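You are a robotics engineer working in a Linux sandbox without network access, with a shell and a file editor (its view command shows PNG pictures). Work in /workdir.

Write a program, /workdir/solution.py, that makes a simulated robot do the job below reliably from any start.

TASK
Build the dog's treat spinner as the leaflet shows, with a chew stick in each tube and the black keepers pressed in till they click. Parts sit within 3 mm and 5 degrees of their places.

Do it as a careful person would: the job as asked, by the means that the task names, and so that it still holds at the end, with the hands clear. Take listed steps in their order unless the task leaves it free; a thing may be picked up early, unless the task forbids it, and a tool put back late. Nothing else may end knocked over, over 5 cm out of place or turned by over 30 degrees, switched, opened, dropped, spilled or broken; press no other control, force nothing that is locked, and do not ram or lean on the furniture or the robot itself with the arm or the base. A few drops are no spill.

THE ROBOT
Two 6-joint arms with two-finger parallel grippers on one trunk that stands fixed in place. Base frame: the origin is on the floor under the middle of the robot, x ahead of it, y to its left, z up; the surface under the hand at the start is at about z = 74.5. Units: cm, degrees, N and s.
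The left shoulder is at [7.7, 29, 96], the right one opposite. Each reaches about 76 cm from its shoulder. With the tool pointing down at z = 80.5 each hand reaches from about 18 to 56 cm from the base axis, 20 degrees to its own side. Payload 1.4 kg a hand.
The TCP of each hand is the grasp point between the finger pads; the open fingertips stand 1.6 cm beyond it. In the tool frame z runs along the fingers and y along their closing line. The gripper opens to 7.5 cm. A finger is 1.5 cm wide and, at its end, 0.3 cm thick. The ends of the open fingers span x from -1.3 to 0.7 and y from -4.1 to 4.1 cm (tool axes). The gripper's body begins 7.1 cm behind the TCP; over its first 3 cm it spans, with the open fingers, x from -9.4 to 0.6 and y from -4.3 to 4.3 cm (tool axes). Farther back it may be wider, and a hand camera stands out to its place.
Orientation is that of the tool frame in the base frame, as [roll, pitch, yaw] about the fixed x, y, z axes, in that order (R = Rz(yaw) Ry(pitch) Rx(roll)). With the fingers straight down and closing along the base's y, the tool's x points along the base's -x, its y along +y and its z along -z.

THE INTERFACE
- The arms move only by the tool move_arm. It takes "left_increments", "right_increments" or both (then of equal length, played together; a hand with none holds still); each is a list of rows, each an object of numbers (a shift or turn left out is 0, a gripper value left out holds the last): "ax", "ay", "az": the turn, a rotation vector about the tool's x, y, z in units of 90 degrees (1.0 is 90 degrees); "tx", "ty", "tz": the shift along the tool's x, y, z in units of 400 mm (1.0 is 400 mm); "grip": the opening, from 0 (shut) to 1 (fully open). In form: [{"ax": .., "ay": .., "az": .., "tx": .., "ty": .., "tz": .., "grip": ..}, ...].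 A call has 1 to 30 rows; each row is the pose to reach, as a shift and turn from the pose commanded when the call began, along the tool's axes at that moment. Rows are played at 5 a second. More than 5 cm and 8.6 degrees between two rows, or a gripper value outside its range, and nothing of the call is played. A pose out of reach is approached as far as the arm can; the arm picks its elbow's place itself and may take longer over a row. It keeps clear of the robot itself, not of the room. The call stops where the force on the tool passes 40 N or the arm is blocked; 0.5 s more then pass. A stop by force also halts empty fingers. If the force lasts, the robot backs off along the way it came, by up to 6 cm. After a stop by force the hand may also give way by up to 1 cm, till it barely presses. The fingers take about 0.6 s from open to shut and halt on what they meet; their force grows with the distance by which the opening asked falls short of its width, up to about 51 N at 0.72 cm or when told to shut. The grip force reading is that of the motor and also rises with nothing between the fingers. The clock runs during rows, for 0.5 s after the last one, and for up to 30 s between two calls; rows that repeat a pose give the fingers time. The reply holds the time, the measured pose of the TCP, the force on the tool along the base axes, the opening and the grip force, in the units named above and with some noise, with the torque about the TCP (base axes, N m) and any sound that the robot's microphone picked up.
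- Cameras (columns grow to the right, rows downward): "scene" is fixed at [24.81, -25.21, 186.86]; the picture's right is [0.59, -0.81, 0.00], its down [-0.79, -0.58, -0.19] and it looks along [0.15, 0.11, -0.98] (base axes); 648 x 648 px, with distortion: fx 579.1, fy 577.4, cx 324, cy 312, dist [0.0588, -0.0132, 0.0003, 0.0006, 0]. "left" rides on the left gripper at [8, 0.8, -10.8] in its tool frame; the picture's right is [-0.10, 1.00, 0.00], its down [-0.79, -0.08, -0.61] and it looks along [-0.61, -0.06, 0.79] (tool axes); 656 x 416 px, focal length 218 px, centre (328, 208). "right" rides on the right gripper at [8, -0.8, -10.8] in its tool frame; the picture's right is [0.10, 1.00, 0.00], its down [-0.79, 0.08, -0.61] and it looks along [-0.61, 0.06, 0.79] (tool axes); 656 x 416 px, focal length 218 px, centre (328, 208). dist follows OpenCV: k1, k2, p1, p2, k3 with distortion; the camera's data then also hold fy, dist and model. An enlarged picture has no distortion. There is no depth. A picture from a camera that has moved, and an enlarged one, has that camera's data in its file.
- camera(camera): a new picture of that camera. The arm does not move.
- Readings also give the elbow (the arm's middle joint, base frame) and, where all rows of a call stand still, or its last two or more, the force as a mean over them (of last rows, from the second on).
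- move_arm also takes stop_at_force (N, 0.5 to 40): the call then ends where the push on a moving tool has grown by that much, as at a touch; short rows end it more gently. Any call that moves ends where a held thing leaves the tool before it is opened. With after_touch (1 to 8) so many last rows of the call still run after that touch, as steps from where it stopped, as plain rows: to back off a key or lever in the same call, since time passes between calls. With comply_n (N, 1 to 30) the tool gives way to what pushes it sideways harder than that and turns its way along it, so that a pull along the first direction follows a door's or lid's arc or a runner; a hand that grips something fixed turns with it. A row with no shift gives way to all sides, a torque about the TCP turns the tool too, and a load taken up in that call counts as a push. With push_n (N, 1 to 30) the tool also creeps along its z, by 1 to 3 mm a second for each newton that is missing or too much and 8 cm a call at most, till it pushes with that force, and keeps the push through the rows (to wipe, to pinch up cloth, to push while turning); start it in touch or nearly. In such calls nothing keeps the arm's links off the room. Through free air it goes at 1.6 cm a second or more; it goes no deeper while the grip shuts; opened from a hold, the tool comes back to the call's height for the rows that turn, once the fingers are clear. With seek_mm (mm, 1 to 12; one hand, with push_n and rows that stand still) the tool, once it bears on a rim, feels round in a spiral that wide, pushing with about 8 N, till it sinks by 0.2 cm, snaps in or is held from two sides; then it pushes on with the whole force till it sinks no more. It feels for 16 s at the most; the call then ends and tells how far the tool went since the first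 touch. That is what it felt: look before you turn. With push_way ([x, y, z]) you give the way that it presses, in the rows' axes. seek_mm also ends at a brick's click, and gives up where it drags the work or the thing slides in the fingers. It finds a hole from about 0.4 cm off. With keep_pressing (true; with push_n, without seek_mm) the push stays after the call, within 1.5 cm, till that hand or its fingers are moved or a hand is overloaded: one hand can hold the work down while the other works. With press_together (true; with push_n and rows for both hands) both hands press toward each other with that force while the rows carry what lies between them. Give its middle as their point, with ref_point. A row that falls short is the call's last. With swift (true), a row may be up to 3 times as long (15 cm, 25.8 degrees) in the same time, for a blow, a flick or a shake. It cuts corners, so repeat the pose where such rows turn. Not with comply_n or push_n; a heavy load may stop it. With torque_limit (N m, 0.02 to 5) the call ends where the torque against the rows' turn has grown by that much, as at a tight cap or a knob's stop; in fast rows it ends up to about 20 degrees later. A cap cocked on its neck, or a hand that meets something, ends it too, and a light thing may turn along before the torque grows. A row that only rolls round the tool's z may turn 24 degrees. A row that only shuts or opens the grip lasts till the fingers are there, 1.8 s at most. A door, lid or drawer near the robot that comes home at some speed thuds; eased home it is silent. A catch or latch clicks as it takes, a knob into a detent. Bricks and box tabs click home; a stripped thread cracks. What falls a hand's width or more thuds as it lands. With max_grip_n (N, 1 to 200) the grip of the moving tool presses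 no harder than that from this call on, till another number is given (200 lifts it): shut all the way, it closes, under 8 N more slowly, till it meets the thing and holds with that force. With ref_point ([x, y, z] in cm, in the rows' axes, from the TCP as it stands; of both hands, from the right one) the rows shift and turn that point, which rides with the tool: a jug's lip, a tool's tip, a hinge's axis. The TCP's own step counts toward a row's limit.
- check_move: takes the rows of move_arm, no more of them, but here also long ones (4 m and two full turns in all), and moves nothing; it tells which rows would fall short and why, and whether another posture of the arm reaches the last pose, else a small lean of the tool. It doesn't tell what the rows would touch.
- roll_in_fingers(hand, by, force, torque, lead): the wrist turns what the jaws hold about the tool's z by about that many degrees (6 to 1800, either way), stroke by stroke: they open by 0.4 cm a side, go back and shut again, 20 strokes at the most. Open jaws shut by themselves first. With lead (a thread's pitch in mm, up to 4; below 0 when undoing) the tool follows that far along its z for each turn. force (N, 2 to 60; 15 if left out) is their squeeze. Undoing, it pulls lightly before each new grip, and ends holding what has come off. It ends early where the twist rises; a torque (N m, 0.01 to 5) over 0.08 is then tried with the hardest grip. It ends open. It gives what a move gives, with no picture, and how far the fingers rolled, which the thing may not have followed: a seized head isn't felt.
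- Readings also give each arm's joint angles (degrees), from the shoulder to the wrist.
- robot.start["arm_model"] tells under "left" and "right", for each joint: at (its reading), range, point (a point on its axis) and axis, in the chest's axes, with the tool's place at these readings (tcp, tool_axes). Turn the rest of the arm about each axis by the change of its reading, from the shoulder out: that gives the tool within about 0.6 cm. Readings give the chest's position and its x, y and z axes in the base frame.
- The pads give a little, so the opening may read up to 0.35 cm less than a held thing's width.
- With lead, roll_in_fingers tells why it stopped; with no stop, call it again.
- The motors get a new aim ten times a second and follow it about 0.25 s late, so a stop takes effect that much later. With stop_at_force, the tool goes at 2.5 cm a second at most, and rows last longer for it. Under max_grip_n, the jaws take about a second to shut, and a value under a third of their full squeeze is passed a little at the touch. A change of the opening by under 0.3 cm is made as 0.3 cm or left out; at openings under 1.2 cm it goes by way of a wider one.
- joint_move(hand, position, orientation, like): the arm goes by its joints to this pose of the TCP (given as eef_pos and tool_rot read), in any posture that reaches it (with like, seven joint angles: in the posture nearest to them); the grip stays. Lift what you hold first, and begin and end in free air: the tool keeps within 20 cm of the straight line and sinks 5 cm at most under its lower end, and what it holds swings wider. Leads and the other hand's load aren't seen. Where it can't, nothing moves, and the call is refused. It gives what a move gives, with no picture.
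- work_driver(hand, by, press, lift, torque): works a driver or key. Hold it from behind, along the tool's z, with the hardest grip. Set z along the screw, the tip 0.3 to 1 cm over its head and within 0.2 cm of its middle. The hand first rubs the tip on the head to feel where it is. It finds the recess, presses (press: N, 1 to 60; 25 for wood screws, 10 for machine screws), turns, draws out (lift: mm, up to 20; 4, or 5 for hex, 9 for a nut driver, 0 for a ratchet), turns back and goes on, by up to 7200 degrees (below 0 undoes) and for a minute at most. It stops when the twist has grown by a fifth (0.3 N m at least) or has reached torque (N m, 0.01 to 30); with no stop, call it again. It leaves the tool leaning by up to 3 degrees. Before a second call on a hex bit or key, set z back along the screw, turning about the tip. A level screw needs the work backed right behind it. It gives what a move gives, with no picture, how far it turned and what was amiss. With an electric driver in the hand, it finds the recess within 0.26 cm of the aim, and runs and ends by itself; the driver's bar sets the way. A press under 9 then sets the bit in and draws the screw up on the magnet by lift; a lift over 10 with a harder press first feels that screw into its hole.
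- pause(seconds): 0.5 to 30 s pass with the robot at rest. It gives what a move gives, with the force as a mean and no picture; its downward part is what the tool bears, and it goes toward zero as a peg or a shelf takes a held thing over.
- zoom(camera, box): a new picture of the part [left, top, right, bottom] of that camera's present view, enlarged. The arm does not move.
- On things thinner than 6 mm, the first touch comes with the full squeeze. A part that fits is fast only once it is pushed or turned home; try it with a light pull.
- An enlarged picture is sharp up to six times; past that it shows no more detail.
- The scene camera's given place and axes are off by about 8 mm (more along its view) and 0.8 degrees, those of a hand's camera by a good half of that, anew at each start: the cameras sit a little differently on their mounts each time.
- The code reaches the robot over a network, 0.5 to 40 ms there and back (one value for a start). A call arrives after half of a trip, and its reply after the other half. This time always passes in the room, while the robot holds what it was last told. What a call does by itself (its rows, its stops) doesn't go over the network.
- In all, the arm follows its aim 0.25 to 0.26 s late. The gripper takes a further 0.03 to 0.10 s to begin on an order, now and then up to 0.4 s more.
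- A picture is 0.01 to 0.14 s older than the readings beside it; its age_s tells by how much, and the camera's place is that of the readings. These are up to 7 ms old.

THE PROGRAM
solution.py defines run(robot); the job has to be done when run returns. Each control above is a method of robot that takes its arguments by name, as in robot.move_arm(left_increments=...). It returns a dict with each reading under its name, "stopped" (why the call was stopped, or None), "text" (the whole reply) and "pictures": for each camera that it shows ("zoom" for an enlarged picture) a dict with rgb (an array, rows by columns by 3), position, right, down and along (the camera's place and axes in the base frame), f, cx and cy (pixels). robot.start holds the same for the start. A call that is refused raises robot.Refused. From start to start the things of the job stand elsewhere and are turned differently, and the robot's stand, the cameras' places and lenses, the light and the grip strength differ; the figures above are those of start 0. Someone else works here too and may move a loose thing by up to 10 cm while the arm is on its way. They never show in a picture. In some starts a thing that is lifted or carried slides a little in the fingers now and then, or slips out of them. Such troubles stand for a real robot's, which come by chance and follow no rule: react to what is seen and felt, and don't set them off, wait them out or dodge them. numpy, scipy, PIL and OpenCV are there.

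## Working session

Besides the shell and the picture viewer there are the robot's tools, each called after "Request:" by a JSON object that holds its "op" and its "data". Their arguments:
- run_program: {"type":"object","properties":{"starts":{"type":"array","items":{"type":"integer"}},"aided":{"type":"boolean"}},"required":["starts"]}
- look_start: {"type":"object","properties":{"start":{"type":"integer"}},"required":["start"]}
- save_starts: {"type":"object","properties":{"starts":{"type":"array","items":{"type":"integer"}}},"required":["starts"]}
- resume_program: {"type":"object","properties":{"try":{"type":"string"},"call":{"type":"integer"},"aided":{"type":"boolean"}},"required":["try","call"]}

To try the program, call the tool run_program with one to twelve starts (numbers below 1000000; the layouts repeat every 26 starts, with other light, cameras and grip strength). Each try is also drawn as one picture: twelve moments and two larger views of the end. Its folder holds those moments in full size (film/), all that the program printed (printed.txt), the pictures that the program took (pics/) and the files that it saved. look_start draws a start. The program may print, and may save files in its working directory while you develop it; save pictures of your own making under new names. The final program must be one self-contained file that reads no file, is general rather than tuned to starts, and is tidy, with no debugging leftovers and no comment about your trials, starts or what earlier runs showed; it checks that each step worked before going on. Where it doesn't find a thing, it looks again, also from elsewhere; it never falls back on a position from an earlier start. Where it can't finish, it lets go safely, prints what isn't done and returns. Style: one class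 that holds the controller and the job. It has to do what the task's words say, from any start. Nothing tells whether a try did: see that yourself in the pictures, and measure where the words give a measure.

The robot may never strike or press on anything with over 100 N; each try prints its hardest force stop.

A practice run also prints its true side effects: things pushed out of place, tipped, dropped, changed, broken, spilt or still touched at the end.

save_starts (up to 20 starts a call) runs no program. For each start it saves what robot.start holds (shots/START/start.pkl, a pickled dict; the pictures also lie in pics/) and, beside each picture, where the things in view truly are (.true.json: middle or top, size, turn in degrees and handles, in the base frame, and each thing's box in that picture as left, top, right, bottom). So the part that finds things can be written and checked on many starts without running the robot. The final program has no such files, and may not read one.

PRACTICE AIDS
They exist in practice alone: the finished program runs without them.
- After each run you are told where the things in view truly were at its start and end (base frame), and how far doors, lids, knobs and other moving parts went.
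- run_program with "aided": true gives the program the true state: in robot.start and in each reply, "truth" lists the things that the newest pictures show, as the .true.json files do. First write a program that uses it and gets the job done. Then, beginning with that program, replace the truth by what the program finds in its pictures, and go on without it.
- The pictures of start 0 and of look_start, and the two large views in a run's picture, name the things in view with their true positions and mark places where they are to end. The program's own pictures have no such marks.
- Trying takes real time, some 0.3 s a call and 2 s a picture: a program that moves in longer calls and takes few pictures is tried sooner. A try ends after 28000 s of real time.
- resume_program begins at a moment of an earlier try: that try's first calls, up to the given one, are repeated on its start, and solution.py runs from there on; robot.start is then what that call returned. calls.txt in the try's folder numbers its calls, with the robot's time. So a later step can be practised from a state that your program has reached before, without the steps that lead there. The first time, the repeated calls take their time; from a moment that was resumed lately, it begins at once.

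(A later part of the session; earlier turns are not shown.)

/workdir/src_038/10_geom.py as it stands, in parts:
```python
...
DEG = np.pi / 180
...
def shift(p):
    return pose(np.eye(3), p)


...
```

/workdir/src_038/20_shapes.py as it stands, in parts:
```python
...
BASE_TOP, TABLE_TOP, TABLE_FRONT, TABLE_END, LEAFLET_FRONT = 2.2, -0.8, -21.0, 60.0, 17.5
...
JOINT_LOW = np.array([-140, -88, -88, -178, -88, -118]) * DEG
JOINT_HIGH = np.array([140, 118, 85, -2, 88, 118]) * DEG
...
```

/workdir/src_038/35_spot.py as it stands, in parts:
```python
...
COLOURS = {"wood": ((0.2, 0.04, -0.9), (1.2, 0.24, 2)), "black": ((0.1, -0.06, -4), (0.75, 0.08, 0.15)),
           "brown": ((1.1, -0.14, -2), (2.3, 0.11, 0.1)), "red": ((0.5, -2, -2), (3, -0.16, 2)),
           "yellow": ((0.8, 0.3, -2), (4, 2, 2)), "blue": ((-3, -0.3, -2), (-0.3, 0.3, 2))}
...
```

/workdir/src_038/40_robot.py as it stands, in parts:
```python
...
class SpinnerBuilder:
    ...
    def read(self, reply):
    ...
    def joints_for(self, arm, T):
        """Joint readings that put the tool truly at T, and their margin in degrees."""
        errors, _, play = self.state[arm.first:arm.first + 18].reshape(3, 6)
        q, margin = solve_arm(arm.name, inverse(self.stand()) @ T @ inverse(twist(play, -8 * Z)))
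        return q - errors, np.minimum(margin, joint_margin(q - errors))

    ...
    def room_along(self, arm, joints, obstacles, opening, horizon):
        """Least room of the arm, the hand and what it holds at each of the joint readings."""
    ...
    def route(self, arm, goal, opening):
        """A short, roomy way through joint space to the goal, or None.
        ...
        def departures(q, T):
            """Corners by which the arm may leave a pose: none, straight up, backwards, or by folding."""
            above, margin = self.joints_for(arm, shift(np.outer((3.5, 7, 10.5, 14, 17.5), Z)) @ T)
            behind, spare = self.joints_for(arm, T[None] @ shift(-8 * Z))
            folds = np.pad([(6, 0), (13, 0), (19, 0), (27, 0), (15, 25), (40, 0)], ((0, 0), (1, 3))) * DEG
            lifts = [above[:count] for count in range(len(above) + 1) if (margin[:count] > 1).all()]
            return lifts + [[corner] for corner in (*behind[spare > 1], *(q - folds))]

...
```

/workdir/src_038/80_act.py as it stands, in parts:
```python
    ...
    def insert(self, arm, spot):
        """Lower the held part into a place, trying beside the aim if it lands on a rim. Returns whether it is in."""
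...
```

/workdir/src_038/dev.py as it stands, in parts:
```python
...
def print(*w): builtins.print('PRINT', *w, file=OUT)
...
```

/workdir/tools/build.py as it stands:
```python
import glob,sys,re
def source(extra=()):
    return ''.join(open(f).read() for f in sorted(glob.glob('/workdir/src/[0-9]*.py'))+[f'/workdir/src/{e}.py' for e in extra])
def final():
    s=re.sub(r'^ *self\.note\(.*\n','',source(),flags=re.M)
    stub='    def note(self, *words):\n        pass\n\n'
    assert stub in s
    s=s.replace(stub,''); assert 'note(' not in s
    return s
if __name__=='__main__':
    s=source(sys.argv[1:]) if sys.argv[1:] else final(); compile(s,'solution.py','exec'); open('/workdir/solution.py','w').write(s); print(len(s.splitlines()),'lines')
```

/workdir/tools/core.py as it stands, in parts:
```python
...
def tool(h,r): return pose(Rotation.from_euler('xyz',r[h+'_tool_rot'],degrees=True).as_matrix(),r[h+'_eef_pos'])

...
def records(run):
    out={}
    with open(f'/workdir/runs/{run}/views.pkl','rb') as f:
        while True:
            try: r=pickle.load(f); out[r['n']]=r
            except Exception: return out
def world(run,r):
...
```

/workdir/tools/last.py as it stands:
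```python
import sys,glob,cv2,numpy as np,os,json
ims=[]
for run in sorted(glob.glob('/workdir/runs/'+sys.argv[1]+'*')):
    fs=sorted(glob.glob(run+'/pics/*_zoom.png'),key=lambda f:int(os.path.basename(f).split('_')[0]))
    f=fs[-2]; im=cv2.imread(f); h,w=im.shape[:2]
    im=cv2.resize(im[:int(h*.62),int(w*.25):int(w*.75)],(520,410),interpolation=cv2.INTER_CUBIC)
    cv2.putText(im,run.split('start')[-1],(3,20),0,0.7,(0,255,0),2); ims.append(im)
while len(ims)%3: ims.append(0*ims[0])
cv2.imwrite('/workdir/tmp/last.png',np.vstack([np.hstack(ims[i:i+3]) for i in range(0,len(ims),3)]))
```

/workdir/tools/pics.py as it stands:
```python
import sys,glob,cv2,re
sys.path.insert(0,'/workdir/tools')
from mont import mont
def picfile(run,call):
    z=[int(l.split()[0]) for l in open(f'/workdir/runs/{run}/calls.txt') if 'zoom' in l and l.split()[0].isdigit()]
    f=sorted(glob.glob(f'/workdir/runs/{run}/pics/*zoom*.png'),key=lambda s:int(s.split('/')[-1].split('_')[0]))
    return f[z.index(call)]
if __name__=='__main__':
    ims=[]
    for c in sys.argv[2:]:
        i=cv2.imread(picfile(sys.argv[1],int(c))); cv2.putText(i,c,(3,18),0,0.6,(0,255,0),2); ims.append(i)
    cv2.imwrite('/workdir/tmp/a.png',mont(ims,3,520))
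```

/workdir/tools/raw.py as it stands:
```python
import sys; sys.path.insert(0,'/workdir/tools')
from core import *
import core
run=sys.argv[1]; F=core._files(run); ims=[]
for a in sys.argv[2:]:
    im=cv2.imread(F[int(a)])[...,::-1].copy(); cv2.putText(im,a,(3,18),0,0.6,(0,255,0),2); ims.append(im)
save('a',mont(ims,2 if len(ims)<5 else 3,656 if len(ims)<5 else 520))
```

```bash
cd /workdir && cmp solution.py solution_038.py && echo same && ls -d runs/03[89]* && python3 tools/last.py 038
```

```text
same
runs/038_start3016
runs/038_start3017
runs/038_start3018
runs/038_start3021
runs/038_start3022
```

View /workdir/tmp/last.png

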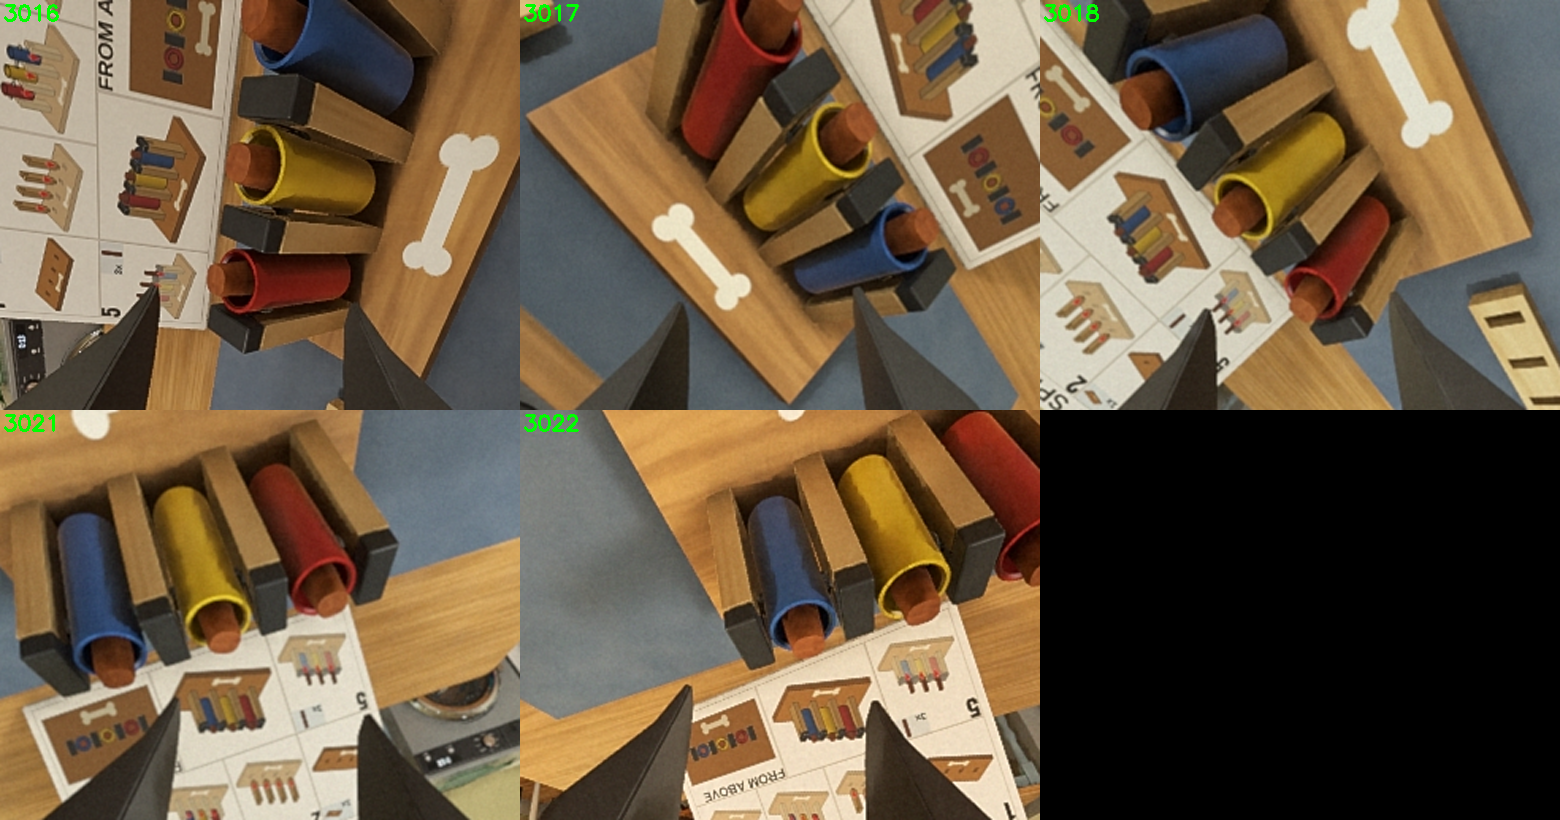

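Request:
{"op": "run_program", "data": {"starts": [3030,3035,3037,3040,3041]}}

```text
start 3030: the program ran to its end; ended at 954 s after 858 calls; force stops 0; side effects: none; picture: runs/039_start3030/film.png
truly, at the start (base frame, cm): forked post middle [52.9, 17.2, 76.2], turned 98.0 degrees; forked post middle [45.4, 4.9, 78.4], turned 93.0 degrees; forked post middle [46.9, 40.5, 75.4], turned -104.0 degrees; forked post middle [35.3, -3.4, 76.2], turned 21.0 degrees; treat tube middle [37.4, -55.1, 76.4], turned -3.0 degrees; chew stick middle [38.2, -28.5, 80.1], turned -90.0 degrees; treat tube middle [55.9, -31.4, 80.0], turned 76.0 degrees; chew stick middle [38.2, -35.5, 80.1], turned -90.0 degrees; treat tube middle [56.0, -47.9, 80.0], turned 130.0 degrees; chew stick middle [38.2, -42.5, 80.1], turned -90.0 degrees; axle keeper middle [34.2, 32.8, 76.2], turned 139.0 degrees; axle keeper middle [40.9, 5.9, 76.2], turned -15.0 degrees; axle keeper middle [51.0, 27.5, 76.2], turned 91.0 degrees; axle keeper middle [56.4, 32.2, 76.2], turned 79.0 degrees; tea towel middle [25.0, 70.2, 88.2], its own corners [[8.3, 81.5, 88.0], [8.5, 81.1, 88.2], [9.2, 81.2, 88.3], [9.6, 81.2, 88.6]], 27% lying open; ironing board middle [15.0, 70.0, 43.9], turned 0.0 degrees
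truly, at the end (base frame, cm): forked post middle [50.7, -10.6, 82.1], turned -90.0 degrees; forked post middle [50.7, -16.8, 82.1], turned -90.0 degrees; forked post middle [50.7, 1.8, 82.1], turned 90.0 degrees; forked post middle [50.7, -4.4, 82.1], turned -90.0 degrees; treat tube middle [50.7, -1.3, 84.6], turned 90.0 degrees; chew stick middle [50.7, -1.3, 86.1], turned -106.0 degrees; treat tube middle [50.7, -7.5, 84.6], turned 89.0 degrees; chew stick middle [50.7, -7.7, 86.1], turned -89.0 degrees; treat tube middle [50.7, -13.7, 84.6], turned -90.0 degrees; chew stick middle [50.8, -13.7, 86.1], turned -46.0 degrees; axle keeper middle [50.7, -10.6, 88.5], turned 91.0 degrees; axle keeper middle [50.7, -16.8, 88.5], turned -90.0 degrees; axle keeper middle [50.7, 1.8, 88.5], turned 90.0 degrees; axle keeper middle [50.7, -4.4, 88.5], turned 90.0 degrees; tea towel middle [25.0, 70.2, 88.2], its own corners [[8.3, 81.5, 88.0], [8.5, 81.1, 88.2], [9.2, 81.2, 88.3], [9.6, 81.2, 88.6]], 27% lying open; ironing board middle [15.0, 70.0, 43.9], turned 0.0 degrees
Stopped: stopped in row 7 (left hand): the held thing left the tool; the commanded pose is now the measured one
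The post is not where it was.
The keeper is not where it was.
The spinner is built.

start 3035: the program ran to its end; ended at 1160 s after 972 calls; force stops 0; side effects: none; picture: runs/039_start3035/film.png
truly, at the start (base frame, cm): forked post middle [44.7, 39.4, 76.1], turned -90.0 degrees; forked post middle [44.6, 6.0, 76.2], turned -23.0 degrees; forked post middle [62.8, 33.1, 76.2], turned 67.0 degrees; forked post middle [56.4, 36.6, 77.8], turned -80.0 degrees; treat tube middle [59.7, -41.8, 80.0], turned 12.0 degrees; chew stick middle [48.2, -23.5, 80.1], turned -90.0 degrees; treat tube middle [46.1, -15.3, 80.0], turned -161.0 degrees; chew stick middle [48.2, -30.5, 80.1], turned -90.0 degrees; treat tube middle [54.6, -33.5, 80.0], turned -126.0 degrees; chew stick middle [48.2, -37.5, 80.1], turned -90.0 degrees; axle keeper middle [43.4, 32.3, 76.2], turned 179.0 degrees; axle keeper middle [66.4, 27.1, 76.2], turned 84.0 degrees; axle keeper middle [47.2, -0.6, 76.2], turned -99.0 degrees; axle keeper middle [43.0, 18.5, 76.0], turned 180.0 degrees; spinner work board middle [60.7, -2.5, 75.9], turned -90.0 degrees; spinner base middle [60.7, -2.5, 76.4], turned -90.0 degrees
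truly, at the end (base frame, cm): forked post middle [60.7, -11.8, 82.1], turned 89.0 degrees; forked post middle [60.7, -5.6, 82.1], turned -90.0 degrees; forked post middle [60.7, 6.8, 82.1], turned -89.0 degrees; forked post middle [60.7, 0.6, 82.1], turned -90.0 degrees; treat tube middle [60.7, 3.6, 84.6], turned -90.0 degrees; chew stick middle [60.7, 3.6, 86.1], turned -74.0 degrees; treat tube middle [60.6, -2.5, 84.6], turned -90.0 degrees; chew stick middle [60.8, -2.5, 86.1], turned -29.0 degrees; treat tube middle [60.8, -8.7, 84.6], turned -90.0 degrees; chew stick middle [60.7, -8.7, 86.1], turned 0.0 degrees; axle keeper middle [60.7, 0.6, 88.5], turned 90.0 degrees; axle keeper middle [60.7, 6.8, 88.5], turned -89.0 degrees; axle keeper middle [60.7, -11.8, 88.5], turned 89.0 degrees; axle keeper middle [60.7, -5.6, 88.5], turned -89.0 degrees; tea towel middle [35.0, 75.2, 88.2], its own corners [[18.3, 86.5, 88.0], [18.5, 86.1, 88.2], [19.2, 86.2, 88.3], [19.6, 86.2, 88.6]], 27% lying open; ironing board middle [25.0, 75.0, 43.9], turned 0.0 degrees
The spinner is built.

start 3037: the program ran to its end; ended at 1371 s after 1106 calls; force stops 0; side effects: kit spinner keeper on the floor; picture: runs/039_start3037/film.png
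truly, at the start (base frame, cm): forked post middle [45.3, 14.1, 77.0], turned 180.0 degrees; forked post middle [42.2, 21.9, 75.9], turned 0.0 degrees; forked post middle [46.0, -3.6, 76.2], turned -11.0 degrees; forked post middle [63.5, 10.7, 76.2], turned -148.0 degrees; treat tube middle [49.4, -55.3, 76.4], turned 169.0 degrees; chew stick middle [48.2, -28.5, 80.1], turned -90.0 degrees; treat tube middle [45.2, -10.7, 80.0], turned -131.0 degrees; chew stick middle [48.2, -35.5, 80.1], turned -90.0 degrees; treat tube middle [59.6, -34.8, 80.0], turned -69.0 degrees; chew stick middle [48.2, -42.5, 80.1], turned -90.0 degrees; axle keeper middle [44.0, 4.9, 76.2], turned -164.0 degrees; axle keeper middle [66.1, 24.5, 76.2], turned -46.0 degrees; axle keeper middle [45.4, 10.2, 76.2], turned 107.0 degrees; axle keeper middle [52.6, 22.4, 76.2], turned 160.0 degrees; spinner work board middle [60.7, -7.5, 75.9], turned -90.0 degrees; spinner base middle [60.7, -7.5, 76.4], turned -90.0 degrees
truly, at the end (base frame, cm): 
Stopped: stopped in row 7 (right hand): the held thing left the tool; the commanded pose is now the measured one
The keeper is not where it was.
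Not in place, counting from the left: keeper 1, stick 1, stick 2, stick 3

start 3040: the program ran to its end; ended at 1334 s after 1085 calls; force stops 0; side effects: none; picture: runs/039_start3040/film.png
truly, at the start (base frame, cm): forked post middle [45.6, 34.8, 77.7], turned -93.0 degrees; forked post middle [66.1, 42.7, 76.2], turned -52.0 degrees; forked post middle [64.8, 32.0, 76.2], turned -41.0 degrees; forked post middle [49.3, 8.2, 81.5], turned -21.0 degrees; treat tube middle [56.0, -28.8, 80.0], turned 111.0 degrees; chew stick middle [48.2, -18.5, 80.1], turned -90.0 degrees; treat tube middle [47.6, -10.5, 80.0], turned -14.0 degrees; chew stick middle [48.2, -25.5, 80.1], turned -90.0 degrees; treat tube middle [64.9, -33.0, 80.0], turned 97.0 degrees; chew stick middle [48.2, -32.5, 80.1], turned -90.0 degrees; axle keeper middle [47.3, 45.7, 75.7], turned 61.0 degrees; axle keeper middle [57.8, 44.8, 75.9], turned 90.0 degrees; axle keeper middle [44.4, 31.5, 76.2], turned 50.0 degrees; axle keeper middle [41.2, 38.4, 75.4], turned -171.0 degrees; tea towel middle [35.0, 80.2, 88.2], its own corners [[18.3, 91.5, 88.0], [18.5, 91.1, 88.2], [19.2, 91.2, 88.3], [19.6, 91.2, 88.6]], 27% lying open; ironing board middle [25.0, 80.0, 43.9], turned 0.0 degrees
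truly, at the end (base frame, cm): forked post middle [60.7, -0.6, 82.1], turned 90.0 degrees; forked post middle [60.7, 5.6, 82.1], turned -90.0 degrees; forked post middle [60.7, 11.8, 82.1], turned 90.0 degrees; forked post middle [60.7, -6.8, 82.1], turned -90.0 degrees; treat tube middle [60.6, 8.7, 84.6], turned 90.0 degrees; chew stick middle [60.7, 8.6, 86.1], turned -90.0 degrees; treat tube middle [60.7, 2.5, 84.6], turned 89.0 degrees; chew stick middle [60.8, -3.6, 86.1], turned -27.0 degrees; treat tube middle [60.6, -3.7, 84.6], turned -91.0 degrees; chew stick middle [60.8, 2.6, 86.1], turned -1.0 degrees; axle keeper middle [60.7, 11.8, 88.5], turned -91.0 degrees; axle keeper middle [60.7, 5.6, 88.5], turned 90.0 degrees; axle keeper middle [60.7, -6.8, 88.5], turned -89.0 degrees; axle keeper middle [60.7, -0.6, 88.5], turned 90.0 degrees; tea towel middle [35.0, 80.2, 88.2], its own corners [[18.3, 91.5, 88.0], [18.5, 91.1, 88.2], [19.2, 91.2, 88.3], [19.6, 91.2, 88.6]], 27% lying open; ironing board middle [25.0, 80.0, 43.9], turned 0.0 degrees
The spinner is built.

start 3041: the program ran to its end; ended at 986 s after 874 calls; force stops 0; side effects: none; picture: runs/039_start3041/film.png
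truly, at the start (base frame, cm): forked post middle [39.0, 47.0, 75.4], turned -49.0 degrees; forked post middle [35.3, 22.8, 77.0], turned 180.0 degrees; forked post middle [56.5, 15.5, 81.5], turned 129.0 degrees; forked post middle [38.9, 14.1, 81.5], turned -72.0 degrees; treat tube middle [53.9, -30.7, 80.0], turned 2.0 degrees; chew stick middle [38.2, -23.5, 80.1], turned -90.0 degrees; treat tube middle [45.2, -28.3, 80.0], turned -99.0 degrees; chew stick middle [38.2, -30.5, 80.1], turned -90.0 degrees; treat tube middle [61.5, -50.2, 76.4], turned -150.0 degrees; chew stick middle [38.2, -37.5, 80.1], turned -90.0 degrees; axle keeper middle [56.7, 20.4, 76.2], turned 102.0 degrees; axle keeper middle [52.5, 25.7, 76.2], turned -11.0 degrees; axle keeper middle [34.2, -3.3, 76.2], turned 140.0 degrees; axle keeper middle [38.4, 1.9, 76.2], turned -106.0 degrees; spinner work board middle [50.7, -2.5, 75.9], turned -90.0 degrees; spinner base middle [50.7, -2.5, 76.4], turned -90.0 degrees
truly, at the end (base frame, cm): forked post middle [50.7, 6.8, 82.1], turned 90.0 degrees; forked post middle [50.7, 0.6, 82.1], turned 90.0 degrees; forked post middle [50.7, -5.6, 82.1], turned 90.0 degrees; forked post middle [50.7, -11.8, 82.1], turned -90.0 degrees; treat tube middle [50.7, 3.8, 84.6], turned 89.0 degrees; chew stick middle [50.7, -2.4, 86.1], turned -159.0 degrees; treat tube middle [50.7, -2.5, 84.6], turned -89.0 degrees; chew stick middle [50.7, -8.7, 86.1], turned 0.0 degrees; treat tube middle [50.7, -8.8, 84.6], turned -90.0 degrees; chew stick middle [50.7, 3.7, 86.1], turned -90.0 degrees; axle keeper middle [50.7, 6.8, 88.5], turned 91.0 degrees; axle keeper middle [50.7, -5.6, 88.5], turned 89.0 degrees; axle keeper middle [50.7, -11.8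, 88.5], turned -90.0 degrees; axle keeper middle [50.7, 0.6, 88.5], turned 90.0 degrees; tea towel middle [25.0, 75.2, 88.2], its own corners [[8.3, 86.5, 88.0], [8.5, 86.1, 88.2], [9.2, 86.2, 88.3], [9.6, 86.2, 88.6]], 27% lying open; ironing board middle [15.0, 75.0, 43.9], turned 0.0 degrees
The spinner is built.
```

```bash
cd /workdir; grep -n "pause" runs/039_start3037/calls.txt | head; n=$(grep "pause" runs/039_start3037/calls.txt | head -1 | awk '{print $1}'); awk -v n=$n '$1>n-22 && $1<n+8' runs/039_start3037/calls.txt | cut -c1-160; cat tmp/tr2.py; python3 tmp/tr2.py 039_start3037 $((n-60)) $((n+12))
```

```text
477:477 614.0 s pause
456 581.7 s move_arm
457 582.7 s move_arm
458 583.4 s move_arm
459 583.4 s zoom
460 583.4 s zoom
461 584.7 s move_arm
462 586.0 s move_arm
463 586.0 s zoom
464 586.0 s zoom
465 595.2 s move_arm
466 601.7 s move_arm
467 603.6 s move_arm
468 603.6 s zoom
469 603.7 s zoom
470 605.4 s move_arm
471 607.4 s move_arm
472 608.5 s move_arm
473 609.8 s move_arm
474 609.8 s zoom
475 609.9 s zoom
476 612.5 s move_arm
477 614.0 s pause
478 615.1 s move_arm
479 621.7 s move_arm
480 622.6 s move_arm
481 628.6 s move_arm
482 628.6 s zoom
483 628.6 s zoom
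484 630.9 s move_arm
import sys,json; sys.path.insert(0,'/workdir/tools')
from core import *
import core
run=sys.argv[1]; F=core._files(run)
b=SpinnerBuilder(Fake(int(run.split('start')[1]))); arm=b.arms[0]
np.set_printoptions(precision=1,suppress=True)
out=[]
for n in sorted(F):
    if int(sys.argv[2])<=n<=int(sys.argv[3]) and n-1 not in F:
        p=json.load(open(F[n][:-3]+'json')); T=camera_pose(p)@inverse(arm.mount); out.append('%d(%.0f,%.0f,%.0f)'%(n,*T[:3,3]))
print(*out)
419(46,10,82) 425(45,10,82) 428(54,1,84) 431(53,1,82) 437(53,1,84) 442(54,-0,85) 448(53,-1,85) 451(49,14,82) 454(48,14,80) 459(48,14,79) 463(48,14,82) 468(45,14,83) 474(45,15,83) 482(42,8,100) 485(50,14,102) 488(47,4,100)
```

```bash
cd /workdir && sed -n '/def route/,$p' src/40_robot.py; grep -n "    def " src/40_robot.py; grep -n "TABLE_FRONT" src/20*.py
```

```text
    def route(self, arm, goal, opening):
        """A short, roomy way through joint space to the goal, or None.

        It comes as the rows before and after the fingers go to the opening; rows are short where room is tight.
        """
        obstacles, start, wanted = self.obstacles(arm.held), arm.q, 2.5
        at_ends = np.r_[self.room_along(arm, start[None], obstacles, arm.opening, wanted),
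                        self.room_along(arm, goal[None], obstacles, opening, wanted)]
        ends = self.tool(arm, np.array([start, goal]))

        def departures(q, T):
            """Corners by which the arm may leave a pose: none, straight up, backwards, or by folding."""
            above, margin = self.joints_for(arm, shift(np.outer((3.5, 7, 10.5, 14, 17.5), Z)) @ T)
            behind, spare = self.joints_for(arm, T[None] @ shift(-8 * Z))
            folds = np.pad([(6, 0), (13, 0), (19, 0), (27, 0), (15, 25), (40, 0)], ((0, 0), (1, 3))) * DEG
            lifts = [above[:count] for count in range(len(above) + 1) if (margin[:count] > 1).all()]
            return lifts + [[corner] for corner in (*behind[spare > 1], *(q - folds))]

        ways = [np.clip([start, *a, *b[::-1], goal], np.minimum(JOINT_LOW, start), np.maximum(JOINT_HIGH, start))
                for a in departures(start, ends[0]) for b in departures(goal, ends[1])]
        ways.sort(key=lambda way: np.linalg.norm(np.diff(way, axis=0) * (4, 4, 3, 2, 2, 1), axis=1).sum())
        best, least = None, -1.8
        for way in ways:
            joints = np.vstack([start, self.rows_between(arm, way, 1.2)])
            if wrist_reach(joints).min() < min(wrist_reach(start), wrist_reach(goal), 9) - 1:
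                continue
            gone = np.linalg.norm(self.tool(arm, joints)[:, None, :3, 3] - ends[:, :3, 3], axis=2)
            needed = (at_ends - 0.4 + 0.15 * gone).min(1).clip(max=wanted)
            room = after = self.room_along(arm, joints, obstacles, arm.opening, wanted)
            if opening != arm.opening:
                after = self.room_along(arm, joints, obstacles, opening, wanted)
            k = np.argmax(np.minimum(room, after))
            room = np.r_[room[:k + 1], after[k + 1:]]
            spare = (room - needed).min()
            if spare > least and (room > np.minimum(needed, 0.3)).all() and after[k] > min(room[k] - 0.01, 0.3):
                time = np.cumsum(np.interp(room, (1.3, wanted), (1, 0.34))).astype(int)
                kept = np.diff(time, prepend=-1) > 0
                best, least = ([*joints[:k][kept[:k]], joints[k]], [*joints[k:][kept[k:]], goal]), spare
                if spare > -0.01:
                    break
        return best

    def travel(self, arm, goal, opening=None):
        """Go through free air to the joint readings goal, with the other arm out of the way."""
        if goal is not REST[arm.name]:
            self.rest(self.other(arm))
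        same = opening is None or abs(opening - arm.opening) < 0.3
        for _ in range(3):
            legs = self.route(arm, goal, arm.opening if same else opening)
            if legs and same:
                return self.drive(arm, legs[0] + legs[1])
            if legs:
                self.drive(arm, legs[0][1:])
                return self.drive(arm, 3 * legs[0][-1:] + legs[1], opening)
            self.rise(arm, 5)
        raise InterruptedError("there is no clear way")

    def rise(self, arm, height):
        """Lift the tool along the faces of its fingers, as far as it can go up to height."""
        steps = lifted(self.tool(arm), np.linspace(0, height, 6)[:, None])
        self.slide(arm, steps[np.cumprod(self.joints_for(arm, steps[1:])[1] > -2).sum()])

    def other(self, arm):
        return self.arms[arm is self.arms[0]]

    def rest(self, arm):
        if np.abs(arm.q - REST[arm.name]).max() > 5 * DEG:
            self.travel(arm, REST[arm.name])

11:    def __init__(self, robot):
34:    def read(self, reply):
47:    def stand(self, state=None):
53:    def base_pose(state):
56:    def unsettle(self, shifts):
60:    def things(self, ignored=None):
63:    def tool(self, arm, q=None, state=None):
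70:    def aim(self, arm):
74:    def mount(self, arm, state=None):
78:    def camera(self, arm, state=None):
81:    def joints_for(self, arm, T):
87:    def forget(self, first, sizes, keep=0.0):
97:    def send(self, arm, rows, **options):
106:    def halted(arm, reason):
111:    def drive(self, arm, joints, opening=None, in_touch=False, **options):
130:    def follow_command(arm, command, in_touch):
139:    def grip(self, arm, opening, **options):
142:    def slide(self, arm, T, step=1.5, **options):
150:    def bear(self, arm, poses, point, force):
161:    def rows_between(arm, corners, step=3.5):
171:    def room_along(self, arm, joints, obstacles, opening, horizon):
182:    def route(self, arm, goal, opening):
192:        def departures(q, T):
224:    def travel(self, arm, goal, opening=None):
239:    def rise(self, arm, height):
244:    def other(self, arm):
247:    def rest(self, arm):
99:BASE_TOP, TABLE_TOP, TABLE_FRONT, TABLE_END, LEAFLET_FRONT = 2.2, -0.8, -21.0, 60.0, 17.5
```

```bash
cd /workdir && sed -n 90,181p src/40_robot.py; python3 tools/raw.py 039_start3037 451 463 468 474 482 485
```

```text
        self.state[k] *= keep
        self.cov[k] *= keep
        self.cov[:, k] *= keep
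        self.cov[k, k] += (1 - keep ** 2) * sizes ** 2

    # ------------------------------------------------------------ moving

    def send(self, arm, rows, **options):
        """One call of move_arm. Raises InterruptedError if it is stopped or the held part is gone."""
        self.moving, before = arm, arm.reading
        self.read(self.robot.move_arm(**{arm.name + "_increments": rows}, **options))
        self.forget(arm.first + 12, self.PLAY, np.exp(-0.02 - np.dot(apart(arm.reading, before), (0.05, 1))))
        if self.reply["stopped"]:
            self.halted(arm, self.reply["stopped"])

    @staticmethod
    def halted(arm, reason):
        """Break off after a stop, which leaves the arm's command about where the arm is."""
        arm.command, arm.command_doubt = arm.reading, spread(0.5, 1.0)
        raise InterruptedError(reason)

    def drive(self, arm, joints, opening=None, in_touch=False, **options):
        """Play a list of joint readings as rows."""
        for first in range(0, len(joints), 30):
            chunk, rows = arm_frames(arm.name, np.array(joints[first:first + 30]))[-1], []
            for D in inverse(arm.command) @ chunk:
                values = np.r_[Rotation.from_matrix(D[:3, :3]).as_rotvec() / (90 * DEG), D[:3, 3] / 40]
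                rows.append(dict(zip(("ax", "ay", "az", "tx", "ty", "tz"), values.tolist())))
            if opening is not None:
                rows[0]["grip"] = float(np.clip(opening / FULL_OPENING, 0, 1))
            self.send(arm, rows, **options)
            if not in_touch and np.dot(apart(arm.reading, chunk[-1]), (1, 10)) > 6:
                self.halted(arm, "the arm has fallen short")
            self.follow_command(arm, chunk[-1], in_touch)
            if arm.held and arm.opening < EMPTY_OPENING:
                raise InterruptedError(f"the {arm.held.kind} has slipped out")
            if "leant on" in self.reply["text"]:
                raise InterruptedError("the arm has touched something")

    @staticmethod
    def follow_command(arm, command, in_touch):
        """Keep track of the pose that rows start from; in free air the readings scatter around it."""
        carry, way = np.eye(6), command[:3, 3] - arm.command[:3, 3]
        carry[:3, 3:] = np.cross(way, np.eye(3))
        doubt = carry @ arm.command_doubt @ carry.T + spread(0.01, 0.02)
        gain = doubt @ np.linalg.inv(doubt + spread(0.08, 0.25) * (1 + np.linalg.norm(way) / 5)) * (not in_touch)
        arm.command = twist(gain @ difference(arm.reading, command), command[:3, 3]) @ command
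        arm.command_doubt = doubt - gain @ doubt

    def grip(self, arm, opening, **options):
        self.send(arm, [{"grip": float(np.clip(opening / FULL_OPENING, 0, 1))}] * 2, **options)

    def slide(self, arm, T, step=1.5, **options):
        """Move the tool to T in a straight line, step cm a row."""
        start = self.aim(arm)
        v = difference(T, start)
        count = int(max(np.linalg.norm(v[:3]) / step, np.linalg.norm(v[3:]) / (4 * DEG))) + 1
        shares = np.r_[np.arange(1, count + 1) / (count + 0.25), 1]
        self.drive(arm, self.joints_for(arm, twist(shares[:, None] * v, start[:3, 3]) @ start)[0], **options)

    def bear(self, arm, poses, point, force):
        """Take the tool through the poses, aimed so far past them that it exerts a force at a point (in its own frame).

        The joints give way unevenly, so an aim straight below would also push sideways.
        """
        errors = self.state[arm.first:arm.first + 6]
        joints = [q + joint_torques(arm.name, q + errors, point, force) / JOINT_STIFFNESS
                  for q in self.joints_for(arm, np.reshape(poses, (-1, 4, 4)))[0]]
        self.drive(arm, self.rows_between(arm, [solve_arm(arm.name, arm.command)[0]] + joints, 0.5), in_touch=True)

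    @staticmethod
    def rows_between(arm, corners, step=3.5):
        """Joint readings along straight lines in joint space, spaced as rows may be."""
        rows = []
        for a, b in zip(corners, corners[1:]):
            T = arm_frames(arm.name, np.linspace(a, b, 13))[-1]
            moves = np.linalg.norm(np.diff(T[:, :3, 3], axis=0), axis=1)
            turns = np.linalg.norm(np.diff(T[:, :3, :3], axis=0), axis=(1, 2)) / np.sqrt(2) / DEG
            rows += list(np.linspace(a, b, int(12 * np.maximum(moves, turns / 2.1).max() / step) + 2)[1:])
        return np.array(rows)

    def room_along(self, arm, joints, obstacles, opening, horizon):
        """Least room of the arm, the hand and what it holds at each of the joint readings."""
        T = self.tool(arm, joints)
        balls = hand_balls(round(opening, 1), 0)
        if arm.held:
            skin = apply(arm.hold, arm.held.shape.skin)
            balls = np.vstack([balls, np.c_[skin, np.full(len(skin), 0.1)]])
        links, radii = arm_balls(arm.name, joints)
        centres = np.concatenate([apply(T, balls[:, :3]), apply(self.stand(), links)], 1)
        return clearance(centres, np.r_[balls[:, 3], radii], obstacles, horizon).min(1)
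```

View /workdir/tmp/a.png

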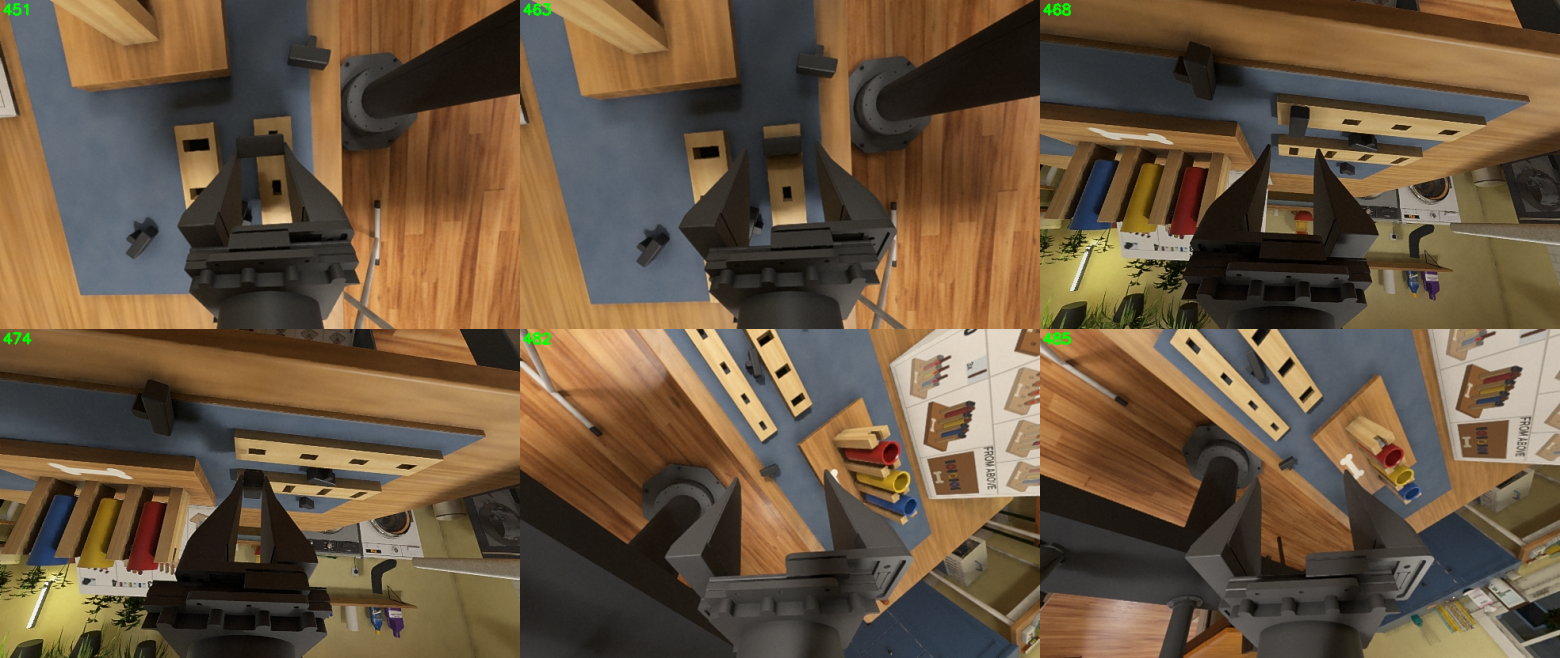

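```bash
cd /workdir && cat > tmp/c8.py <<'E'
import sys,time; sys.path.insert(0,'/workdir/tools')
from core import *
np.set_printoptions(precision=1,suppress=True,linewidth=200)
out=[]
for run in sys.argv[2:]:
    R=records(run); K=sorted(R)
    for a,c in zip(K,K[1:]):
        ra,rc=R[a],R[c]
        if ra['hold'] is None or rc['hold'] is None or ra['arm']!=rc['arm'] or c-a>5: continue
        if np.linalg.norm((ra['T']-rc['T'])[:3,3])<7: continue
        b,arm=world(run,ra); t=time.process_time()
        legs=b.route(arm,rc['q'],arm.opening); t=time.process_time()-t
        if not legs: out.append((run,a,arm.held.kind,None,t)); continue
        P=(b.tool(arm,np.array(legs[0]+legs[1]))@arm.hold)[:,:3,3]
        out.append((run,a,arm.held.kind,P,t))
pickle.dump(out,open(sys.argv[1],'wb'))
E
cat > tmp/c9.py <<'E'
import sys,pickle,numpy as np
np.set_printoptions(precision=1,suppress=True,linewidth=200)
D=sum((pickle.load(open(f,'rb')) for f in sys.argv[1:]),[])
print(len(D),'none',sum(d[3] is None for d in D),'cpu',np.mean([d[4] for d in D]).round(2)); D=[d for d in D if d[3] is not None]
for kind in ('post','tube','keeper','stick'):
    E=[d for d in D if d[2]==kind]; P=np.vstack([d[3] for d in E]); ins=np.minimum(P[:,0]+21,60-abs(P[:,1]))
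    print(kind,len(E),'rows',len(P),'share inside<0,3,6,9:',[(ins<v).mean().round(3) for v in (0,3,6,9)],'z pct',np.percentile(P[:,2],[50,90,99]),'x>3',(P[:,0]>3).mean().round(3))
ex=[(min(d[3][0,0],d[3][-1,0])-d[3][:,0].min(),d) for d in D]
ex=[e for e in ex if e[1][3][:,0].min()<-15]
print(len([e for e in ex if e[0]>1.5]))
for e,d in sorted(ex,key=lambda e:-e[0])[:14]: print(d[:3],round(e,1),d[3][0],d[3][d[3][:,0].argmin()],d[3][-1],len(d[3]))
E
L=$(ls -d runs/02[89]*/views.pkl runs/03[247]*/views.pkl | cut -d/ -f2); A=$(echo "$L" | awk 'NR%2'); B=$(echo "$L" | awk 'NR%2==0'); (timeout 560 python3 tmp/c8.py tmp/rA.pkl $A &  timeout 560 python3 tmp/c8.py tmp/rB.pkl $B; wait); python3 tmp/c9.py tmp/rA.pkl tmp/rB.pkl
```

```text
560 none 19 cpu 0.06
post 155 rows 3909 share inside<0,3,6,9: [np.float64(0.0), np.float64(0.007), np.float64(0.052), np.float64(0.126)] z pct [10.3 16.  23.2] x>3 0.045
tube 100 rows 2154 share inside<0,3,6,9: [np.float64(0.0), np.float64(0.002), np.float64(0.015), np.float64(0.192)] z pct [13.4 24.9 37.3] x>3 0.138
keeper 214 rows 5196 share inside<0,3,6,9: [np.float64(0.0), np.float64(0.006), np.float64(0.053), np.float64(0.311)] z pct [ 9.9 20.4 28.7] x>3 0.048
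stick 72 rows 1395 share inside<0,3,6,9: [np.float64(0.0), np.float64(0.0), np.float64(0.0), np.float64(0.141)] z pct [20.6 26.3 31.7] x>3 0.001
5
('029_start127', 432, 'keeper') 2.9 [-14.6  15.5   4.1] [-17.5   6.9   7.9] [-14.5  -1.    4.1] 28
('028_start119', 137, 'post') 2.1 [-14.4 -10.9   4. ] [-16.6  -7.2   9.3] [-4.  26.5  9.6] 32
('037_start2030', 446, 'keeper') 1.9 [-11.4  13.4   4.3] [-16.4  -8.3   9.6] [-14.6 -11.7   3.9] 17
('028_start119', 113, 'post') 1.9 [-15.7  16.9   4.1] [-17.6   4.6   6.8] [-14.7 -10.8   4. ] 35
('037_start2030', 678, 'keeper') 1.5 [-16.9   7.7   4. ] [-18.4  13.3   4. ] [-14.7  15.    4. ] 29
('037_start2030', 52, 'post') 1.0 [-16.3  35.5   5.2] [-17.2  -7.5  10.1] [-14.6 -11.9   4. ] 23
('029_start128', 733, 'keeper') 0.7 [-14.4   7.    3.8] [-15.2   6.7   5. ] [-14.5   7.    3.5] 26
('032_start2012', 432, 'keeper') 0.3 [-15.7  -0.6   4.1] [-16.    6.7   4. ] [-14.6  11.    3.9] 22
('028_start126', 329, 'keeper') 0.2 [-15.3  17.    3.9] [-15.5  15.3   3.9] [-14.6  11.9   3.9] 20
('034_start2021', 107, 'post') 0.1 [-16.1   8.4   4.3] [-16.2   8.8   4.3] [-14.4  10.    4.4] 42
('032_start2012', 114, 'post') 0.0 [-16.7  41.    4.3] [-16.7  41.    7.8] [-0.   3.1 10.3] 22
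('032_start2007', 202, 'tube') 0.0 [-15.3   1.8   4.9] [-15.3   1.8  11.9] [ -5.5 -30.2   5.1] 24
('028_start119', 82, 'post') 0.0 [-16.   26.4   9.1] [-16.   26.4   9.1] [-0.1 -3.1 10.2] 18
('028_start119', 432, 'keeper') 0.0 [-16.3  -0.8   4.1] [-16.3  -0.8   4.1] [-14.5   7.2   4.1] 5
```

```bash
cd /workdir && python3 - <<'E'
import pickle,numpy as np
np.set_printoptions(precision=0,suppress=True,linewidth=220)
D=sum((pickle.load(open(f,'rb')) for f in ('tmp/rA.pkl','tmp/rB.pkl')),[])
n=0
for d in D:
    if d[0] in('037_start2075','034_start2023','034_start2049') and d[2]=='keeper' and d[3] is not None and d[3][-1,2]>12 and n<7:
        n+=1; print(d[:2],' '.join('(%.0f,%.0f,%.0f)'%tuple(p) for p in d[3][::3]))
E
cat > tmp/c10.py <<'E'
import sys,re; sys.path.insert(0,'/workdir/tools')
from core import *
np.set_printoptions(precision=1,suppress=True,linewidth=200)
# slip-outs in dev logs: where the part was last believed, and where it was found again
for f in sorted(glob.glob('/workdir/runs/0[23]*/log.txt')):
    L=open(f,errors='ignore').read().splitlines(); run=f.split('/')[-2]
    if run<'021': continue
    for i,l in enumerate(L):
        if l.startswith('PRINT Stopped') and ('left the tool' in l or 'slipped' in l):
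            kind=next((m.split()[2] for m in L[i:i+4] if 'is not where' in m),None)
            if not kind: continue
            dr=next((m for m in L[i:i+8] if ' drive ' in m),None)
            p=np.array(re.search(r'\[(.*?)\]',dr).group(1).split(),float)-(0,0,3) if dr else None
            found=None
            for m in L[i:i+400]:
                w=m.split()
                if len(w)>3 and w[1]==kind and w[2] in COLOURS:
                    g=re.search(r'\] ([\d.]+) \[(.*?)\]',m)
                    if g and float(g.group(1))>0.6: found=np.array(g.group(2).split(),float); break
                if 'PLAN' in m: break
            print(run,kind,p,found,None if found is None else round(np.linalg.norm((found-p)[:2]),1))
E
python3 tmp/c10.py | sort -k2,2 -s
```

```text
('034_start2023', 582) (-13,20,4) (-12,21,9) (-11,22,19) (-9,18,23) (-4,10,20) (-1,0,18) (-0,-6,17) (-0,-9,16)
('034_start2023', 686) (-13,21,5) (-12,22,10) (-11,22,20) (-8,17,22) (-3,8,19) (-1,1,17) (-0,-3,16)
('034_start2023', 809) (-13,21,5) (-12,22,10) (-11,22,20) (-7,17,22) (-2,9,18) (-0,4,17)
('034_start2023', 912) (-14,8,4) (-14,8,10) (-14,9,11) (-14,9,12) (-13,8,13) (-12,8,14) (-11,7,15) (-9,7,17) (-7,7,19) (-4,7,20) (-1,8,22) (0,9,18)
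('034_start2023', 939) (-15,8,4) (-15,8,10) (-13,6,12) (-11,5,13) (-9,5,15) (-6,5,17) (-3,6,19) (-0,9,22) (0,9,16)
('034_start2049', 538) (-13,21,5) (-12,22,10) (-11,22,21) (-8,17,22) (-3,7,20) (-1,-2,18) (-0,-7,17) (-0,-9,16)
('034_start2049', 621) (-13,20,4) (-12,21,10) (-11,22,20) (-8,18,22) (-3,9,19) (-1,1,17) (-0,-3,16)
021_start12 keeper [-13.2   2.1   7.6] [-15.8   1.9   1. ] 2.6
029_start128 keeper [-14.6 -10.    5.4] [-13.8 -10.7   0.9] 1.1
037_start2075 keeper [-10.1  15.9  23.7] [-8.8 27.1  1.6] 11.3
024_start105 post [-15.1  -3.9   8.9] [-15.   -3.3   0.8] 0.6
024_start105 post [-5.6 10.1  7.3] [-4.4  9.8  3.1] 1.2
026_start123 post [-11.8  15.    5.5] [-14.1  10.7   0.9] 4.9
028_start124 post [ 5.  34.9  8. ] [ 1.6 38.8  0.9] 5.2
028_start124 post [ 3.8 28.6  9.3] [ 4.6 34.1  1. ] 5.5
029_start127 post [  0.2 -10.2  15.3] [-0.5 -0.6  3.1] 9.6
034_start2023 post [ 0.9 17.1  5.4] [ 2.4 18.1  1. ] 1.9
024_start108 stick [ -7.3 -12.2  30.2] [ -5.5 -17.3   1. ] 5.5
025_start110 stick [ -2.4 -16.4  25.8] [  2.1 -24.4   1. ] 9.2
034_start2023 stick [ -3.  -22.4  22. ] [ -4.6 -28.1   4.8] 5.8
021_start12 tube [ -2.3 -23.1  23.7] [ -4.5 -35.    1.9] 12.1
024_start105 tube [  2.1 -35.5  15.2] [  1.4 -47.1   1.1] 11.6
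024_start105 tube [  1.6 -50.2  10. ] [  0.1 -51.    1. ] 1.7
025_start113 tube [-14.9  -7.   12.9] [-14.5  -7.2   4.8] 0.5
026_start116 tube [  5.4 -40.1  12.1] [  5.6 -39.5   4.8] 0.6
026_start123 tube [ -6.6 -31.4  12.7] [ -6.3 -31.    4.8] 0.5
034_start2023 tube [-16.9 -51.5   4.5] [-10.9 -47.8   1.1] 7.0
037_start2075 tube [-14.7   5.2  12.7] [-13.9   5.    4.7] 0.9
```

```bash
cd /workdir && cp tmp/rA.pkl tmp/r0A.pkl && cp tmp/rB.pkl tmp/r0B.pkl && python3 - <<'E'
import sys; sys.path.insert(0,'tools')
from ed import *
s=open('src/40_robot.py').read()
a=s.index('    def route(self'); b=s.index('        best, least = None, -1.8')
new='''    def departures(self, arm, q):
        """Corners by which the arm may leave a posture: none, up, up and over the table, backwards, or by folding."""
        T, lifts, heights = self.tool(arm, q), [[]], np.arange(1, 6) * 3.5
        inward = TABLE_FRONT + 15 - T[0, 3]
        for shifts in [0 * heights] + [np.minimum(heights - 3.5, inward)] * bool(arm.held and inward > 2):
            above, margin = self.joints_for(arm, shift(np.outer(heights, Z) + np.outer(shifts, X)) @ T)
            lifts += [above[:count + 1] for count in np.flatnonzero(np.cumprod(margin > 1))]
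        behind, spare = self.joints_for(arm, T[None] @ shift(-8 * Z))
        folds = np.pad([(6, 0), (13, 0), (19, 0), (27, 0), (15, 25), (40, 0)], ((0, 0), (1, 3))) * DEG
        return lifts + [[corner] for corner in (*behind[spare > 1], *(q - folds))]

    def way_cost(self, arm, corners):
        """The length of a way in joint space, and more if it takes a held part high near the table's edge."""
        x, _, z = self.tool(arm, corners)[:, :3, 3].T
        risk = np.exp((TABLE_FRONT - x) / (1.5 + 0.22 * np.abs(z))).max() if arm.held else 0
        return np.linalg.norm(np.diff(corners, axis=0) * (4, 4, 3, 2, 2, 1), axis=1).sum() + 15 * risk

    def route(self, arm, goal, opening):
        """A short, roomy way through joint space to the goal, or None.

        It comes as the rows before and after the fingers go to the opening; rows are short where room is tight.
        """
        obstacles, start, wanted = self.obstacles(arm.held), arm.q, 2.5
        at_ends = np.r_[self.room_along(arm, start[None], obstacles, arm.opening, wanted),
                        self.room_along(arm, goal[None], obstacles, opening, wanted)]
        ends = self.tool(arm, np.array([start, goal]))
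        ways = [np.clip([start, *a, *b[::-1], goal], np.minimum(JOINT_LOW, start), np.maximum(JOINT_HIGH, start))
                for a, b in itertools.product(self.departures(arm, start), self.departures(arm, goal))]
        ways.sort(key=lambda way: self.way_cost(arm, way))
'''
open('src/40_robot.py','w').write(s[:a]+new+s[b:])
E
cat >> tmp/c9.py <<'E'
for kind in ('post','tube','keeper','stick'):
    E=[d for d in D if d[2]==kind]; f=lambda P:np.exp(-(P[:,0]+21)/(1.5+0.22*P[:,2]))
    print(kind,'exposure sum/route',np.mean([f(d[3]).sum() for d in E]).round(2),'mean',np.mean([f(d[3]).mean() for d in E]).round(3))
E
python3 tmp/c9.py tmp/r0A.pkl tmp/r0B.pkl | tail -4
L=$(ls -d runs/02[89]*/views.pkl runs/03[247]*/views.pkl | cut -d/ -f2); A=$(echo "$L" | awk 'NR%2'); B=$(echo "$L" | awk 'NR%2==0'); (timeout 560 python3 tmp/c8.py tmp/rA.pkl $A &  timeout 560 python3 tmp/c8.py tmp/rB.pkl $B; wait); python3 tmp/c9.py tmp/rA.pkl tmp/rB.pkl | grep -v "^('0" | sed 's/np.float64//g'
```

```text
post exposure sum/route 0.88 mean 0.031
tube exposure sum/route 1.47 mean 0.07
keeper exposure sum/route 1.46 mean 0.06
stick exposure sum/route 1.32 mean 0.068
560 none 19 cpu 0.09
post 155 rows 3946 share inside<0,3,6,9: [(0.0), (0.007), (0.046), (0.124)] z pct [10.3 15.9 26.7] x>3 0.06
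tube 100 rows 2226 share inside<0,3,6,9: [(0.0), (0.002), (0.015), (0.174)] z pct [14.2 26.1 37.5] x>3 0.143
keeper 214 rows 5309 share inside<0,3,6,9: [(0.0), (0.004), (0.044), (0.256)] z pct [10.5 22.6 31.5] x>3 0.053
stick 72 rows 1455 share inside<0,3,6,9: [(0.0), (0.0), (0.0), (0.099)] z pct [20.6 29.4 38.8] x>3 0.001
4
post exposure sum/route 0.82 mean 0.029
tube exposure sum/route 1.44 mean 0.065
keeper exposure sum/route 1.3 mean 0.053
stick exposure sum/route 1.21 mean 0.059
```

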